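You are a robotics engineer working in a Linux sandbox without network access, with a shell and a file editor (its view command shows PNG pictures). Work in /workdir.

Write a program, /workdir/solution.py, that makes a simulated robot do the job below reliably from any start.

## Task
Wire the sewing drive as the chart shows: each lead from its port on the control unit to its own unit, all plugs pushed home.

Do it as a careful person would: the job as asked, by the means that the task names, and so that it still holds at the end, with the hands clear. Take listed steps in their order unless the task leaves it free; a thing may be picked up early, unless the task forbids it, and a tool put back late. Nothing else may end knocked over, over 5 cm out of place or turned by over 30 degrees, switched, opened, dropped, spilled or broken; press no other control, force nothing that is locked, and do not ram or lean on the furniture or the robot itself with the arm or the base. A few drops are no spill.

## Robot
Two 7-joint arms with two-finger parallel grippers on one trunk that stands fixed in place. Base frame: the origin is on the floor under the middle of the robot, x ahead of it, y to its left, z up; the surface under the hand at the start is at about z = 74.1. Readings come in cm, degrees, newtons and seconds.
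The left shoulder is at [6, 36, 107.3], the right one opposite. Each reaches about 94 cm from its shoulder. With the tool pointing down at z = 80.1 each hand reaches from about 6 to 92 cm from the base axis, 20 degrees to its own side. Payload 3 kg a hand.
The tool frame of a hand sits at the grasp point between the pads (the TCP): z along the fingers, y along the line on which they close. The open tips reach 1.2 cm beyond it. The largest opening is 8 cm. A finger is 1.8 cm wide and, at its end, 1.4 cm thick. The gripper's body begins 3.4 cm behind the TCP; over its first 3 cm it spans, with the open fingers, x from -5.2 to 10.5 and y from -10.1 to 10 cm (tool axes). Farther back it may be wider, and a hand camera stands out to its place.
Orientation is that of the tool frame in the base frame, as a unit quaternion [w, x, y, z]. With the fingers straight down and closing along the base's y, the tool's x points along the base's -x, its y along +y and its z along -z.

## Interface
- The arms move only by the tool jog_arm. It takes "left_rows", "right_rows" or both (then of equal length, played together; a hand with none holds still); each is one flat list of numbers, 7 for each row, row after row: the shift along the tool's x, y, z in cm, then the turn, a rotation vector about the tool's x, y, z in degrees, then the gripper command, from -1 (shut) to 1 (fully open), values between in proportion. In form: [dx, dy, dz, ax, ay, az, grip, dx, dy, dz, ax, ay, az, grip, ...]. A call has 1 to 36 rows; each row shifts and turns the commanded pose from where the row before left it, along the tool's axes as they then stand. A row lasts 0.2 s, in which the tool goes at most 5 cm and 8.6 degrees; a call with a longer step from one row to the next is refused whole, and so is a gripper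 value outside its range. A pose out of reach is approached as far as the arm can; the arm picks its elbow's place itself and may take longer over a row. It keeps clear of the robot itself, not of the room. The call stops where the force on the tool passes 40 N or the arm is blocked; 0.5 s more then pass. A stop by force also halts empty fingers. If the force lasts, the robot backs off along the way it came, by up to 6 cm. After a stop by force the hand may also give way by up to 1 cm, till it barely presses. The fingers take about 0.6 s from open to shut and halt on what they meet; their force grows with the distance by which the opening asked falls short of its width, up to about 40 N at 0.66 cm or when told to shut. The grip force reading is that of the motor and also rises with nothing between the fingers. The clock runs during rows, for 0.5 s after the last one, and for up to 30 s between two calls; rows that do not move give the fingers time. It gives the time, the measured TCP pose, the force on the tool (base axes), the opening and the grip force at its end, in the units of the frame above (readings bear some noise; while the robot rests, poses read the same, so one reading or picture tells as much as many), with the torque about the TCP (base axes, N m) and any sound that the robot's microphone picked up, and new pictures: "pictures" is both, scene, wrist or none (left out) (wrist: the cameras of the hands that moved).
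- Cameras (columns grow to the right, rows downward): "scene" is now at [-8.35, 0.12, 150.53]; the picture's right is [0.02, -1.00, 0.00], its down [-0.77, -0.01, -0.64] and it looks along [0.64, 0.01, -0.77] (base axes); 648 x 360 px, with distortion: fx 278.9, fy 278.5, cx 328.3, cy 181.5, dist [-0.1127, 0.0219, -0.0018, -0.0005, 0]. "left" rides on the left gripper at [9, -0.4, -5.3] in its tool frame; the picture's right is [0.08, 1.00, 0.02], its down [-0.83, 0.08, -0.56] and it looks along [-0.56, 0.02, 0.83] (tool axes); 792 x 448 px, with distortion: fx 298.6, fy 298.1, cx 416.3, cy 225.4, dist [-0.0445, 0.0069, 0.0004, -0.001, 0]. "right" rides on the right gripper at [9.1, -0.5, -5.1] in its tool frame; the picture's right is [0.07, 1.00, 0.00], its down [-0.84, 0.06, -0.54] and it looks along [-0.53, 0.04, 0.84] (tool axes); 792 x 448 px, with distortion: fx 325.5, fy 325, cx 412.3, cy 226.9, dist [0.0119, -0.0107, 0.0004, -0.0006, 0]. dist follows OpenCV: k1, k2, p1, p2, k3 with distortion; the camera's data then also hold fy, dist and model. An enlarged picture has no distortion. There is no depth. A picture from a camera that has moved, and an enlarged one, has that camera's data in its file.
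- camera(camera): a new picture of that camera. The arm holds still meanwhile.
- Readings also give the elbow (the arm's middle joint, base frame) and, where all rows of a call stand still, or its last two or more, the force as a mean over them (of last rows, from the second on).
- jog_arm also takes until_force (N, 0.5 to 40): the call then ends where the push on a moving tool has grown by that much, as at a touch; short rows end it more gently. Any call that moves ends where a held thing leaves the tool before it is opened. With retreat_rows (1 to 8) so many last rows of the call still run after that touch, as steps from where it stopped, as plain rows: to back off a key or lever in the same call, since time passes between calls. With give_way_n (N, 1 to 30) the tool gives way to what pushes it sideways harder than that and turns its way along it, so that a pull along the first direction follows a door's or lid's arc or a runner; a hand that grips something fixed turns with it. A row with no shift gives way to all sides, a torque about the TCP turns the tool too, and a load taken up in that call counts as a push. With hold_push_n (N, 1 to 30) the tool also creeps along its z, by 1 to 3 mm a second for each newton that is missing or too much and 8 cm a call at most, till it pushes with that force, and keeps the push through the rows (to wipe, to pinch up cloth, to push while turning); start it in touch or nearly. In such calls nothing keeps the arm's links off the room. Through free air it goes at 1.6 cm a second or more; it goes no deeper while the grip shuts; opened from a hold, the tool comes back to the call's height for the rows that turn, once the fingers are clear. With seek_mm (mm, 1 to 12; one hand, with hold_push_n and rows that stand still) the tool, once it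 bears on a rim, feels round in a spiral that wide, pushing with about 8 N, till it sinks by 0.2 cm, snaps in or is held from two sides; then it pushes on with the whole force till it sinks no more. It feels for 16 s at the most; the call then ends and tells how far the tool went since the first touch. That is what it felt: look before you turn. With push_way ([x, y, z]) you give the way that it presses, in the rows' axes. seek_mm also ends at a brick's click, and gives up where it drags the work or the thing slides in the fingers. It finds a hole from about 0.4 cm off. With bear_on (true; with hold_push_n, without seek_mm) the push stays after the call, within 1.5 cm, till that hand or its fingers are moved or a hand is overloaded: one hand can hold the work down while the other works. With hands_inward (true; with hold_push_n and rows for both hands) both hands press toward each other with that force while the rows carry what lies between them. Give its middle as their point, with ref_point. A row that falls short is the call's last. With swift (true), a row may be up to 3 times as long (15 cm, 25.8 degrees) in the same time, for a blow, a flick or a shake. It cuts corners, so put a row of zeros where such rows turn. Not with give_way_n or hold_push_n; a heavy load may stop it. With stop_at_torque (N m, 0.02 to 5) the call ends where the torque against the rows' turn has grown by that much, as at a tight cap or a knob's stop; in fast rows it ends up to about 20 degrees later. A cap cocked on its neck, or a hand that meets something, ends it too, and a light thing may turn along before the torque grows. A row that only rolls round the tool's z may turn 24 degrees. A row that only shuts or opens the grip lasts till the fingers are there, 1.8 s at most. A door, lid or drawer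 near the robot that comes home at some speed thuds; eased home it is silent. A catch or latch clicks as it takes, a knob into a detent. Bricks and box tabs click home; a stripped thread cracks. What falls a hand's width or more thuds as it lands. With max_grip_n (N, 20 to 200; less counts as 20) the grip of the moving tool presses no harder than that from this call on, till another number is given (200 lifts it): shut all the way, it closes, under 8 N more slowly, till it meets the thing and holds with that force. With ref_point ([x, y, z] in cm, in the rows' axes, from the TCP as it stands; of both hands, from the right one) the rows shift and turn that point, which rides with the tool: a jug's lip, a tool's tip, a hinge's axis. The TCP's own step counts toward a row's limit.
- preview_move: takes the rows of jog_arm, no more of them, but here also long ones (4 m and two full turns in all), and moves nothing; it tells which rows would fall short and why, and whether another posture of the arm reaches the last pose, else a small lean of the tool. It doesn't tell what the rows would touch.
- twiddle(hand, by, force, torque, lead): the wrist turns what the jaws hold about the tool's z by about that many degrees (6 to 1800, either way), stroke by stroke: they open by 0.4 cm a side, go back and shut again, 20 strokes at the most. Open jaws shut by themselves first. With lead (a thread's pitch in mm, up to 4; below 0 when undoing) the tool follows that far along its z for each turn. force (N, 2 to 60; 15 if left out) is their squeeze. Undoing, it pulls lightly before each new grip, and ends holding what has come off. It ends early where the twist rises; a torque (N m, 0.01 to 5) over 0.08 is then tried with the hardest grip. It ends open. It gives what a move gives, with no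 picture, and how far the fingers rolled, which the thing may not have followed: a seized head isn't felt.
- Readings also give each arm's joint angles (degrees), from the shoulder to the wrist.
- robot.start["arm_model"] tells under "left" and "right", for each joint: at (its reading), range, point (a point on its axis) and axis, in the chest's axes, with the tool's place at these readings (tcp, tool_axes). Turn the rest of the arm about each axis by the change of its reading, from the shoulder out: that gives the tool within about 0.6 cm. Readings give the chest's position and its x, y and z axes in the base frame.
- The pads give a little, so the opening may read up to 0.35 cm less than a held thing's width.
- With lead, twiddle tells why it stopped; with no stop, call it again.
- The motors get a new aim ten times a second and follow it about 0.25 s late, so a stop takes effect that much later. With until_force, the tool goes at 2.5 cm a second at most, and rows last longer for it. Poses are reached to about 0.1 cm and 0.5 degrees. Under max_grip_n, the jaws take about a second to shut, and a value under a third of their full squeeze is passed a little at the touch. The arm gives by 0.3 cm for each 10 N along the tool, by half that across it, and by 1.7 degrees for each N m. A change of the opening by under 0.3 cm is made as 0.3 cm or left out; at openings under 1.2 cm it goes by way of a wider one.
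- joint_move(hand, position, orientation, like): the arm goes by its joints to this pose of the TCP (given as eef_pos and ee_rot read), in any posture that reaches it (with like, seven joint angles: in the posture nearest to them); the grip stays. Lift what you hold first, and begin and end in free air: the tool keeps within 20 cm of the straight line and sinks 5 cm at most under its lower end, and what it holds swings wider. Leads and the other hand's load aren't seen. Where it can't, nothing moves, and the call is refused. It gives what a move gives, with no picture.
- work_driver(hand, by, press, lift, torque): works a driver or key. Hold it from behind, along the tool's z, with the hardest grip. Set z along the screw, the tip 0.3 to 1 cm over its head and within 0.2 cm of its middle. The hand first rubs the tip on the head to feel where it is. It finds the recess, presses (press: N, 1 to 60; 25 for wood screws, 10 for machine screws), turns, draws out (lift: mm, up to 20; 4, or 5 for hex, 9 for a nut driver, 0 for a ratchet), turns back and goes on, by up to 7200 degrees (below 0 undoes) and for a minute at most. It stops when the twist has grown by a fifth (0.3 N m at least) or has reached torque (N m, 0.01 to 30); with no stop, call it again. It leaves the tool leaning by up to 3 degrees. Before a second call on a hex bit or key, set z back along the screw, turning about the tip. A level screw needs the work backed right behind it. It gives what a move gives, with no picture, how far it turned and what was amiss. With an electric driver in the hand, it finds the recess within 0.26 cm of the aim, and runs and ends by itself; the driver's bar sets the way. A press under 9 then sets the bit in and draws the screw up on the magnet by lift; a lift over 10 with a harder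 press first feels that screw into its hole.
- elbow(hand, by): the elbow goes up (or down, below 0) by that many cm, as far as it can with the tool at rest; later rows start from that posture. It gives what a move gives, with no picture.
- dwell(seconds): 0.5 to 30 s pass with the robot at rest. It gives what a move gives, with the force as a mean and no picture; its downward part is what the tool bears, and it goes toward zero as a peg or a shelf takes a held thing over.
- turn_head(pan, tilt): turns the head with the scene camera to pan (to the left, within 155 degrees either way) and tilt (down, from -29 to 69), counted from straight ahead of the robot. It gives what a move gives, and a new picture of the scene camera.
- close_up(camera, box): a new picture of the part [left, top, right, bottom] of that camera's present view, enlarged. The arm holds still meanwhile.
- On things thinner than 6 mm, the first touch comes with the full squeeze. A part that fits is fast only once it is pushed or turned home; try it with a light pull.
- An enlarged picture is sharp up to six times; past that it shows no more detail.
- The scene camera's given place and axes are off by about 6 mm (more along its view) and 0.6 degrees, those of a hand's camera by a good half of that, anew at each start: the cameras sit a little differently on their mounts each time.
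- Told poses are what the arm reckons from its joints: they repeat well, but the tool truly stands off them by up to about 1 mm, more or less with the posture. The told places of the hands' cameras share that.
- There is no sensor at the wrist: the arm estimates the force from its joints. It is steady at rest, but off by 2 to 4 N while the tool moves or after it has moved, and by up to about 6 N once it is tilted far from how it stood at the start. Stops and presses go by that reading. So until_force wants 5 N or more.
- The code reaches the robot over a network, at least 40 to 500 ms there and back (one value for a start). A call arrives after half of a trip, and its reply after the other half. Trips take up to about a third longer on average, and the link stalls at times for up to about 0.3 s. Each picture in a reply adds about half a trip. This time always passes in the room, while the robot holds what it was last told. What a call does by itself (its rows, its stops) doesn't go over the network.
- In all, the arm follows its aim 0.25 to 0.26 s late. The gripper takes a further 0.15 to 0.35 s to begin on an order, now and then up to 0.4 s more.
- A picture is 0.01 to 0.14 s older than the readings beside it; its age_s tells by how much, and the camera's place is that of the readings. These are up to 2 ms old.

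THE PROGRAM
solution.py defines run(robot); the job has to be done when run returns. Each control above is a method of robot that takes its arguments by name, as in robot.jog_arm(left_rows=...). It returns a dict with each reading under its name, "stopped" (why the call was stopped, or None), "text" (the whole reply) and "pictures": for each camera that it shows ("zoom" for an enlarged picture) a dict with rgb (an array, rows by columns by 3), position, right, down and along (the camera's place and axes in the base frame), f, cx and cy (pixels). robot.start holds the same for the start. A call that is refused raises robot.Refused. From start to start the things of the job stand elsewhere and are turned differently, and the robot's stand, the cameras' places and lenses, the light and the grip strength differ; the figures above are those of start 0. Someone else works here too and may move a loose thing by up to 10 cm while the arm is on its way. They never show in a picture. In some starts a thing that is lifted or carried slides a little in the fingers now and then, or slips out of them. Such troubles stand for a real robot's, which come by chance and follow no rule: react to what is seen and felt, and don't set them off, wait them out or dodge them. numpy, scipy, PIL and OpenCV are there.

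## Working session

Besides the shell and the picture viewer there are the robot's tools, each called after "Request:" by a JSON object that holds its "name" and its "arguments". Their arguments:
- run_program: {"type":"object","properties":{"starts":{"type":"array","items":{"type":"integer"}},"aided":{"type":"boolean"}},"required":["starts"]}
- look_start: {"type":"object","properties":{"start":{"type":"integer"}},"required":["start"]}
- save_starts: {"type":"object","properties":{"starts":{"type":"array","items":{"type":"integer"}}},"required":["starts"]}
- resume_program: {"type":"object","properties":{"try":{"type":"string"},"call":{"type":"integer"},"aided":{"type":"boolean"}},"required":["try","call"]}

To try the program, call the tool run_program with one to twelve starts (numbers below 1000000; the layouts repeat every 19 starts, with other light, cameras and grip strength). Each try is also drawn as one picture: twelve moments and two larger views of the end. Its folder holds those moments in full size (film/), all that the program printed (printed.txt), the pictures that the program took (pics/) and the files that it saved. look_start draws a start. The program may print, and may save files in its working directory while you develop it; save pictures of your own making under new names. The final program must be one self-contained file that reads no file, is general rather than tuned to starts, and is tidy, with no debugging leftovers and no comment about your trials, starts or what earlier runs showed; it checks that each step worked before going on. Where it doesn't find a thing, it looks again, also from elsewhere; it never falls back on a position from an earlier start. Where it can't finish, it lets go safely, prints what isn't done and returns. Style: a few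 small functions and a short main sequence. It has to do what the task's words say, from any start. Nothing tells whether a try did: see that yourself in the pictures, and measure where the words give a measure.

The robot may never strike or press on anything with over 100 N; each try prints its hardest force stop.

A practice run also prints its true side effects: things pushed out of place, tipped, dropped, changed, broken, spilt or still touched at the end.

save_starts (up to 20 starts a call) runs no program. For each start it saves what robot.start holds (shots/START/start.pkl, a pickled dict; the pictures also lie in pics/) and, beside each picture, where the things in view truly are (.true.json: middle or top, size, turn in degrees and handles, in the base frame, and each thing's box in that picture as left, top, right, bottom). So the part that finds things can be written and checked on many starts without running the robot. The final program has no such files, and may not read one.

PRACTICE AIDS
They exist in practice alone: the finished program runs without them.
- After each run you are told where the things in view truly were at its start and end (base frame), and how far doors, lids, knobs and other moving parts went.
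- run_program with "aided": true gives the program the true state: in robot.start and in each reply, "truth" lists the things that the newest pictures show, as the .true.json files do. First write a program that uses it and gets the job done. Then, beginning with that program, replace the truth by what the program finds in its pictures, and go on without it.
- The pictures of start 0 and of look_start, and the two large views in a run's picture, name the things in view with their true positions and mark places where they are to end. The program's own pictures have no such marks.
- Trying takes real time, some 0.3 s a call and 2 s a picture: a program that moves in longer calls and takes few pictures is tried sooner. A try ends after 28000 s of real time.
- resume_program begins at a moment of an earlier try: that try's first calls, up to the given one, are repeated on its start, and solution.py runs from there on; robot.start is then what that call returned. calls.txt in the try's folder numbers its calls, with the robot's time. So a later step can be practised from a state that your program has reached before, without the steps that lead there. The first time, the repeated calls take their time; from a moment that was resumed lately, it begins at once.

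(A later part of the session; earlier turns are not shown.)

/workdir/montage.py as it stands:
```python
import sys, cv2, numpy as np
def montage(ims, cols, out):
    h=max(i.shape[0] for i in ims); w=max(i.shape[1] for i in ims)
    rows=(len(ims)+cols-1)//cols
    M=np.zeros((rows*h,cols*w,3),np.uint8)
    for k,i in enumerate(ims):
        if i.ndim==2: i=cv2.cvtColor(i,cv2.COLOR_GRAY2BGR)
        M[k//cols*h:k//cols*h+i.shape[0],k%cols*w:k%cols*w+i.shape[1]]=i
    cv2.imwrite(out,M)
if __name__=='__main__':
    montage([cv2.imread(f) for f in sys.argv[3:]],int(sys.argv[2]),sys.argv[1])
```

```bash
cd /workdir && cat src/h_hang.py src/i_plug.py src/j_main.py src/dev.py
```

```text
# Getting a plug upright: one hand lets the lead hang, and the other takes the lower plug as it will plug it in.

GRIP = at(-0.2, 0, 0.6) @ turn(y=-35) @ DOWN
HANGING_HEIGHT = 19


def hang(holder, drive, spot, twist):
    """Lets the lead hang still over a spot: a touch on the table stops its swing."""
    cord = (DOWN @ holder.plug)[:3, 2:]
    fall = cord[:, 1] + [*(6.5 * cord[:2, 0] / norm(cord[:2, 0])), 5.5 * cord[2, 0] - 39.3]

    def with_plug_at(height):
        return spot @ at(z=height) @ turn(z=180 + twist) @ at(*-fall) @ DOWN
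    top = with_plug_at(15)
    holder.move(at(*(drive.frame @ at(-10, drive.local(holder.pose)[1]) - top)[:2, 3]) @ top, top, with_plug_at(-1.5), step=2.5)
    holder.move(with_plug_at(5), step=0.25)
    holder.move(with_plug_at(HANGING_HEIGHT), step=1)
    if not holder.holds:
        raise Setback('the lead slipped out')


def find_hanging_plug(taker, lead, expected, stance):
    """The pose of a plug that hangs near the expected one."""
    views, span = [], np.arange(-5, 5.1, 0.9)
    for aside in (6, -6):
        taker.move(expected @ at(-9, aside * taker.side, 10) @ stance)
        views.append(taker.look(expected, (8, 10, 14)))
    seeds = expected @ nudges(grid(span, span, span, [0], [0], [0, 90]))
    plug, score = lead.find(views, seeds, (0.5, 0.5, 0.5, 14, 14, 25), (0.4, 0.08))
    note('far', round(score, 2), (inverse(expected) @ plug)[:3, 3].round(1), angles(inverse(expected) @ plug).round())
    if score > 0.2:
        taker.move(at(*(plug - expected)[:3, 3]) @ expected @ at(-6, 0, 3) @ stance)
        views.append(taker.look(plug, (5, 5, 9)))
        fits = [lead.find(views, plug @ turn(z=spin), (0.3, 0.3, 0.3, 10, 10, 15), (0.3, 0.08)) for spin in (0, 45, 90, 135)]
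        plug, score = max(fits, key=lambda fit: fit[1])
        note('near', np.round([f[1] for f in fits], 2), angles(inverse(expected) @ plug).round(), versus(plug, lead)); joints(*taker.rig.hands)
    if score < 0.25:
        raise Setback(f'the hanging {lead.colour} plug is not to be seen')
    return plug


def measure_held_plug(hand, lead):
    """Notes how the plug sits between the fingers."""
    nominal = hand.pose @ inverse(GRIP)
    views, span = [hand.look(nominal, (3, 3, 7.5))], np.arange(-1.2, 1.3, 0.3)
    fits = [lead.find(views, nominal @ nudges(grid(span, [0], span, [0], [pitch], [0])), (0.3, 0.1, 0.2, 3, 6, 5), (0.2, 0.025))
            for pitch in (-30, -15, 0, 15, 30)]
    plug, score = max(fits, key=lambda fit: fit[1])
    hand.plug = inverse(hand.pose) @ plug
    note('held', np.round([f[1] for f in fits], 2), hand.reading('grip_width'), (GRIP @ hand.plug)[:3, 3].round(2), angles(GRIP @ hand.plug).round(), versus(plug, lead))
    hand.ready = score > 0.15 and apart(plug, nominal) < 1.1 and -9 < angles(GRIP @ hand.plug)[2] < 7


def take_hanging_plug(rig, drive, lead, holder):
    """The free hand takes the lower plug. It leans sideways, so that the cord passes beside it."""
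    taker, twist = rig.other(holder), 0
    places = apply(drive.frame, grid([-9], holder.side * np.arange(16, 37), [0]))
    place = min(places, key=lambda place: abs(norm(place[:2] - taker.shoulder) - 75))
    spot = at(*place) @ turn(z=heading(place[:2] - taker.shoulder) - 8 * taker.side)
    taker.opening = 8
    taker.move(drive.rest(taker))
    taker.unwind(drive.rest(taker))
    for _ in range(2):
        hang(holder, drive, spot, twist)
        plug = find_hanging_plug(taker, lead, spot @ at(z=HANGING_HEIGHT), turn(x=19 * taker.side) @ GRIP)
        spin = 0 if lead.is_round else (angles(inverse(spot) @ plug)[0] + 90) % 180 - 90
        if abs(spin) < 30:
            break
        twist -= spin
        taker.move(drive.rest(taker))
    else:
        raise Setback('the hanging plug faces the wrong way')
    facing = at(*(plug - spot)[:3, 3]) @ spot @ turn(z=np.clip(spin, -15, 15))
    x, y, z = (inverse(facing) @ plug)[:3, 2]
    grip = facing @ turn(x=19 * taker.side - 0.6 * heading([z, y])) @ turn(y=np.clip(heading([z, x]), -25, 12)) @ GRIP
    taker.move(at(*-4 * facing[:3, 0]) @ grip)
    taker.move(grip, step=1)
    debug_look(taker, plug); note('before', versus(plug, lead)); joints(taker)
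    taker.set_opening(0)
    if taker.reading('grip_width') < lead.size[1] - 0.4:
        taker.set_opening(8)
        raise Setback(f'the fingers missed the hanging {lead.colour} plug')
    measure_held_plug(taker, lead)
    y = drive.local(spot)[1]
    rig.move({holder: drive.over(holder, -9, y, 48, 60), taker: drive.over(taker, -12, y + 17 * taker.side, 19, 55, 25)},
             {holder: drive.over(holder, -9, y, 24, 60, 10), taker: drive.over(taker, -12, y + 27 * taker.side, 20, 60, 20)}, step=3)


def set_down(rig, drive, hand):
    """Lays the plug in this hand on the table; the other hand keeps close if it holds the other end."""
    other, y = rig.other(hand), drive.middle + 8 * hand.side
    if other.holds:
        rig.move({hand: drive.over(hand, -13.5, y, 20, 45), other: drive.over(other, -12, y + 27 * other.side, 20, 70, 25)})
    else:
        y = drive.local(hand.pose)[1]
        other.move(drive.rest(other))
        hand.move(drive.over(hand, -13.5, y, 16, 45), step=2)
    hand.move(drive.over(hand, -13.5, y, 7, 45), step=2)
    hand.feel(drive.over(hand, -13.5, y, 2.6, 45), 8)
    debug_scene(rig)
    hand.set_opening(5)
    hand.move(at(z=12) @ hand.pose, step=2)


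# Plugging in.

def approach(rig, drive, lead, hand, guess):
    """Brings a hand over a socket, with the other one close by if it holds the other end, and finds the socket."""
    other, (_, y, _) = rig.other(hand), drive.local(guess)
    waiting = drive.over(other, -4, y + 27 * other.side, 21, 80, 25) if other.holds else drive.rest(other)
    if not other.holds:
        other.move(at(z=24 - drive.local(other.pose)[2]) @ other.pose, drive.over(other, -12, y + 42 * other.side, 26))
        waiting = other.pose
    rig.move({hand: drive.over(hand, -6, y, 22, 0, 10), other: waiting})
    views = []
    for shift in ((-3, 0, 13), (0, 0, 6.5)):
        hand.move(guess @ at(*shift) @ GRIP, step=2.5)
        views.append(hand.look(guess, (4.5, 4.5, 1)))
    joints(hand, other)
    return find_socket(views, mouth(lead.is_round, drive.scale), guess, (1, 1, 0.6), 0 if lead.is_round else 2)


def push_home(hand, lead, seat):
    """Presses the plug down toward its seat. Tells whether it is home, rather than standing on the rim."""
    for force in (10, 20, 30):
        hand.feel(at(z=-2) @ seat @ inverse(hand.plug), force, step=0.2)
        height = (inverse(seat) @ hand.pose @ hand.plug)[2, 3]
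        note('push', force, (inverse(seat) @ hand.pose @ hand.plug)[:3, 3].round(2), hand.reading('wrist_force'), hand.rig.readings.get('heard'))
        if 'snap' in str(hand.rig.readings.get('heard')):
            return True
        if height > 0.6 * lead.nose or not hand.holds:
            return False
    return False


def plug_in(rig, drive, lead):
    """Plugs the lead into its unit or, once that is done, into its port."""
    holding = [hand for hand in rig.hands if hand.holds]
    guess = drive.port(lead.slot) if lead.plugged else drive.unit_socket(lead.slot)
    hand = holding[0 if lead.slot < 2 or lead.slot == 2 and guess[1, 3] > 0 else -1]
    socket = approach(rig, drive, lead, hand, guess)
    for x, y in ((0, 0), (0.3, 0), (-0.3, 0), (0, 0.15), (0, -0.15), (0.25, 0.15), (0.25, -0.15), (-0.25, 0.15), (-0.25, -0.15)):
        measure_held_plug(hand, lead)
        if not (hand.holds and hand.ready):
            raise Setback(f'the {lead.colour} plug has slid in the fingers')
        seat = socket @ at(x, y) @ lead.seat
        for gap in (1.0, 0.5):
            hand.move(at(z=lead.nose + gap) @ seat @ inverse(hand.plug), step=1)
        debug_look(hand, seat)
        if push_home(hand, lead, seat):
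            lead.plugged.append((hand, seat))
            hand.set_opening(lead.size[1] + 0.9)
            hand.move(socket @ at(-3, 0, 1.5) @ inverse(socket) @ hand.pose, socket @ at(-6, 0, 9) @ GRIP, step=1.5)
            debug_look(hand, seat); note('seated', versus(seat, lead))
            hand.move(socket @ at(-11, 0, 15) @ turn(y=-10) @ DOWN)
            return
        hand.move(at(z=2) @ hand.pose, step=1)
    hand.ready = False
    raise Setback(f'the {lead.colour} plug does not go in')


def unplug(rig, drive, lead):
    """Takes the plugged end out again, to let the lead hang from it."""
    hand, seat = lead.plugged[-1]
    rig.move({hand: drive.rest(hand) for hand in rig.hands})
    hand.opening = lead.size[1] + 1.5
    hand.move(seat @ at(-11, 0, 14) @ turn(y=-10) @ DOWN, seat @ at(-4, 0, 2) @ GRIP)
    hand.move(seat @ GRIP, step=0.5, until_force=12)
    hand.set_opening(0)
    if not hand.holds:
        lead.plugged.pop()
        raise Setback(f'the {lead.colour} plug has left its socket')
    hand.move(at(z=3) @ hand.pose, step=0.3)
    lead.plugged.pop()
    hand.move(at(z=16) @ hand.pose, step=1, until_force=15)
    measure_held_plug(hand, lead)


# The job.

def back_off(rig, drive):
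    """After a setback: empty hands open and draw back, and both rise clear of the table."""
    for hand in rig.hands:
        if not hand.holds:
            hand.set_opening(max(hand.opening, 2.5))
            rig.head_for({hand: hand.pose @ at(z=-4)}, step=1.5)
        rig.head_for({hand: at(z=max(18 - drive.local(hand.pose)[2], 0)) @ hand.pose}, step=2)


def next_step(rig, drive, lead, leads):
    """Does what comes next for a lead, going by which ends are held and which are plugged in."""
    holding = [hand for hand in rig.hands if hand.holds]
    unready = [hand for hand in holding if not hand.ready]
    if len(holding) + len(lead.plugged) == 2:
        if unready:
            set_down(rig, drive, min(unready, key=lambda hand: hand.since))
        else:
            plug_in(rig, drive, lead)
    elif holding:
        take_hanging_plug(rig, drive, lead, holding[0])
    elif lead.plugged:
        unplug(rig, drive, lead)
    else:
        pick_up(rig, drive, lead, leads)


def clear_hands(rig, drive):
    """Lays down what is still held and takes both hands away."""
    for hand in rig.hands:
        if hand.holds:
            set_down(rig, drive, hand)
        hand.opening = 8
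    rig.move({hand: drive.rest(hand) for hand in rig.hands})
    for hand in rig.hands:
        hand.unwind(drive.rest(hand))


def wire(rig, drive, lead, leads):
    """Works on a lead till both ends are home or it has taken too many steps."""
    for _ in range(STEPS):
        if len(lead.plugged) == 2:
            break
        try:
            next_step(rig, drive, lead, leads)
        except (Setback, rig.robot.Refused) as setback:
            print(f'{lead.colour} lead: {setback}')
            note('SETBACK', setback, where(), rig.readings['text'][:200] if 'get there' in str(setback) else ''); joints(*rig.hands); debug_scene(rig)
            back_off(rig, drive)
    clear_hands(rig, drive)
    debug_scene(rig)


def look_round(rig):
    """Calibrates the hand cameras, reads the chart and measures the drive."""
    rig.move({hand: at(44, 48 * hand.side, 102) @ DOWN for hand in rig.hands})
    for hand in rig.hands:
        hand.calibrate()
    scene = View(rig.robot.camera(camera='scene')['pictures']['scene'])
    rough = find_drive(scene)
    colours = read_chart(View(rig.close_up('scene', scene.pixels(apply(rough, [(30, 62, 26), (30, -10, 0)])))), rough)
    drive = Drive(rig.hands[int(rough[1, 3] < 0)], rough)
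    note(colours, drive.scale, drive.frame[:3, 3])
    return drive, [Lead(colours[slot], slot, drive.scale) for slot in (2, 1, 3, 0, 4)]


def run(robot):
    rig = Rig(robot)
    drive, leads = look_round(rig)
    for lead in leads:
        wire(rig, drive, lead, [lead for lead in leads if not lead.plugged])
    for lead in leads:
        if len(lead.plugged) < 2:
            print(f'Not done: the {lead.colour} lead is not plugged in at both ends.')


import pickle, time
LOG = []
TAG = ['']
_close_up = Rig.close_up
_look = Hand.look
class _Spy:
    def __init__(s, robot): s._r = robot; s.truth = robot.start.get('truth')
    def __getattr__(s, k):
        a = getattr(s._r, k)
        if k != 'close_up': return a
        def f(**kw):
            r = a(**kw); s.truth = r.get('truth'); return r
        return f
_init = Rig.__init__
def _rig_init(self, robot): _init(self, _Spy(robot))
Rig.__init__ = _rig_init
def _cu(self, camera, pixels):
    import sys
    pic = _close_up(self, camera, pixels)
    names, f = [], sys._getframe(1)
    colour = None
    while f:
        names.append(f.f_code.co_name)
        if colour is None and 'lead' in f.f_locals: colour = getattr(f.f_locals['lead'], 'colour', None)
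        f = f.f_back
    names = [n for n in names if not n.startswith(('_', '<', 'look'))]
    LOG.append(dict(pic=dict(pic), cam=camera, tag=TAG[0] or names[0], colour=colour, shift=0.0, gain=1.0, time=self.readings['time'],
                    poses={h.name: h.pose for h in self.hands}, width={h.name: h.reading('grip_width') for h in self.hands},
                    truth=[t for t in self.robot.truth or [] if 'plug' in t['name']]))
    return pic
Rig.close_up = _cu
def _lk(self, place, size):
    v = _look(self, place, size)
    LOG[-1].update(shift=self.pose[:3, :3] @ self.camera_error, gain=self.gain, place=place)
    v.index = len(LOG) - 1
    return v
Hand.look = _lk
def save_log(): pickle.dump(LOG, open('log.pkl', 'wb'))

RIG = []
NOTES = []
def note(*a):
    NOTES.append(f"{RIG[0].readings['time'] if RIG else 0:6.1f} " + ' '.join(str(x) for x in a))
_init2 = Rig.__init__
def _rig_init2(self, robot): _init2(self, robot); RIG.append(self)
Rig.__init__ = _rig_init2
def save_log():
    for e in LOG:
        if 'rgb' in e['pic']: e['pic']['png'] = cv2.imencode('.jpg', e['pic'].pop('rgb'), [cv2.IMWRITE_JPEG_QUALITY, 97, cv2.IMWRITE_JPEG_SAMPLING_FACTOR, cv2.IMWRITE_JPEG_SAMPLING_FACTOR_444])[1]
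    pickle.dump(LOG, open('log.pkl', 'wb')); open('notes.txt', 'w').write('\n'.join(NOTES) + '\n')
def joints(*hs): note('   joints', *[np.round(h.reading('joint angles')).astype(int).tolist() for h in hs])
np.set_printoptions(suppress=True, linewidth=200)
STEPS = 9
def debug_look(hand, place): hand.look(place, (7, 7, 8)); LOG[-1]['tag'] = 'd_' + __import__('sys')._getframe(1).f_code.co_name
def debug_scene(rig): rig.close_up('scene', np.array([[170, 20], [490, 240]])); LOG[-1]['tag'] = 's_' + __import__('sys')._getframe(1).f_code.co_name
def where():
    import traceback, sys
    return [f'{f.name}:{f.lineno}' for f in traceback.extract_tb(sys.exc_info()[2])][2:-1]
def versus(P, lead):
    T = [t for t in RIG[0].robot.truth or [] if t['name'] == lead.colour + ' plug']
    if not T: return f'#{len(LOG) - 1}'
    t = min(T, key=lambda t: norm(t['centre'] - P[:3, 3]))
    return f"#{len(LOG) - 1} true {(inverse(P) @ [*t['centre'], 1])[:3].round(2)} tilt {np.degrees(np.arccos(min(P[2, 2], 1))):.0f}/{t['tilt']} yaw {(t['yaw'] - heading(P[:, 1]) + 90) % 180 - 90:.0f}"
_run = run
def run(robot):
    t0 = time.time()
    try: _run(robot)
    finally: note('real', round(time.time() - t0), 'cpu', round(time.process_time())); save_log()
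```

```bash
cd /workdir && ls && ls -d runs/* 2>/dev/null | tail -5; cat off.py show.py film.py
```

```text
aid.py
base.py
bk.py
e1.py
e2.py
e3.py
e4.py
e5.py
film.py
frames.pkl
kin.py
lg.py
mk.sh
montage.py
off.py
pics
runs
shots
show.py
solution.py
src
start0
t_box.py
t_cal.py
t_cast.py
t_col.py
t_dim.py
t_hang.py
t_layout.py
t_lie.py
t_room.py
t_sock.py
t_up.py
t_wr.py
v
runs/019_start0
runs/019_start17
runs/020_start0
runs/020_start17
runs/021_start17
import pickle, glob, sys, time, os
from montage import montage
for _f in sorted(glob.glob('/workdir/src/[a-y]_*.py')): exec(compile(open(_f).read(), _f, 'exec'))
np.set_printoptions(suppress=True, linewidth=200)
def load(run, st='*'):
    return pickle.load(open(glob.glob(f'/workdir/runs/{int(run):03d}_start{st}/**/log.pkl', recursive=True)[0], 'rb'))
def survey_log(st): return load(9 if st == 14 else 10 if st < 12 else 11, st)
def rgb(e):
    p = e['pic']
    if 'rgb' not in p: p['rgb'] = cv2.imdecode(p['png'], 1)
    return p['rgb']
def V(e): rgb(e); return View(e['pic'], e['shift'], e['gain'])
def bgr(e): return np.ascontiguousarray(rgb(e)[:, :, ::-1])
def draw(im, view, shape, pose, col=(0, 0, 255), r=1):
    w = view.across(shape, pose[None], .1)[2][0]
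    for u, v in view.pixels(apply(pose, shape[w > 1e-4, 0])):
        if abs(u) < 1e4 and abs(v) < 1e4: cv2.circle(im, (int(round(u)), int(round(v))), r, col, -1)
    return im
def crop(im, view, P, half, size=200):
    u, v = view.pixels(P); s = half * norm(view.matrix[0] - view.matrix[2] * (view.matrix[0] @ view.matrix[2])) / ((P - view.eye) @ view.matrix[2])
    k = size / 2 / s
    return cv2.warpAffine(im, np.float32([[k, 0, size / 2 - k * u], [0, k, size / 2 - k * v]]), (size, size))
def label(im, s): cv2.putText(im, s, (3, 14), 0, .45, (255, 0, 255), 1); return im
def flat(view, pose, X, Y, s=20, mul=1):
    xs, ys = np.arange(X, -X, -1 / s), np.arange(Y, -Y, -1 / s)
    G = np.stack([*np.meshgrid(xs, ys, indexing='ij'), np.zeros((len(xs), len(ys)))], -1)
    return np.uint8(np.nan_to_num(view.colours(apply(pose, G)) * mul).clip(0, 255)[:, :, ::-1]).copy()
def note(*a): pass
from off import *
L=load(sys.argv[1],sys.argv[2]); cols=int(sys.argv[3]); sel=sys.argv[4:]
E=[(i,e) for i,e in enumerate(L) if e['tag'] in sel or str(i) in sel or f"{e['tag']}:{e.get('colour')}" in sel or any('-' in s and int(s.split('-')[0])<=i<=int(s.split('-')[1]) for s in sel)]
w=min(1500//cols,792)
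montage([label(cv2.resize(bgr(e),(w,w*448//792),interpolation=cv2.INTER_AREA),f"{i} {e['tag']} {e.get('time')}") for i,e in E],cols,'v/a.png')
import cv2,glob,sys
from montage import montage
ims=[]
for a in sys.argv[2:]:
    r,s,i=a.split(':'); f=sorted(glob.glob(f'runs/{int(r):03d}_start{s}/film/*.png'))
    for k in i.split(','):
        im=cv2.imread(f[int(k)]); cv2.putText(im,s+' '+f[int(k)].split('/')[-1],(3,14),0,.45,(255,0,255),1); ims.append(im)
c=int(sys.argv[1]); w=min(640,1500//c)
montage([cv2.resize(i,(w,w*400//640),interpolation=cv2.INTER_AREA) for i in ims],c,'v/b.png')
```

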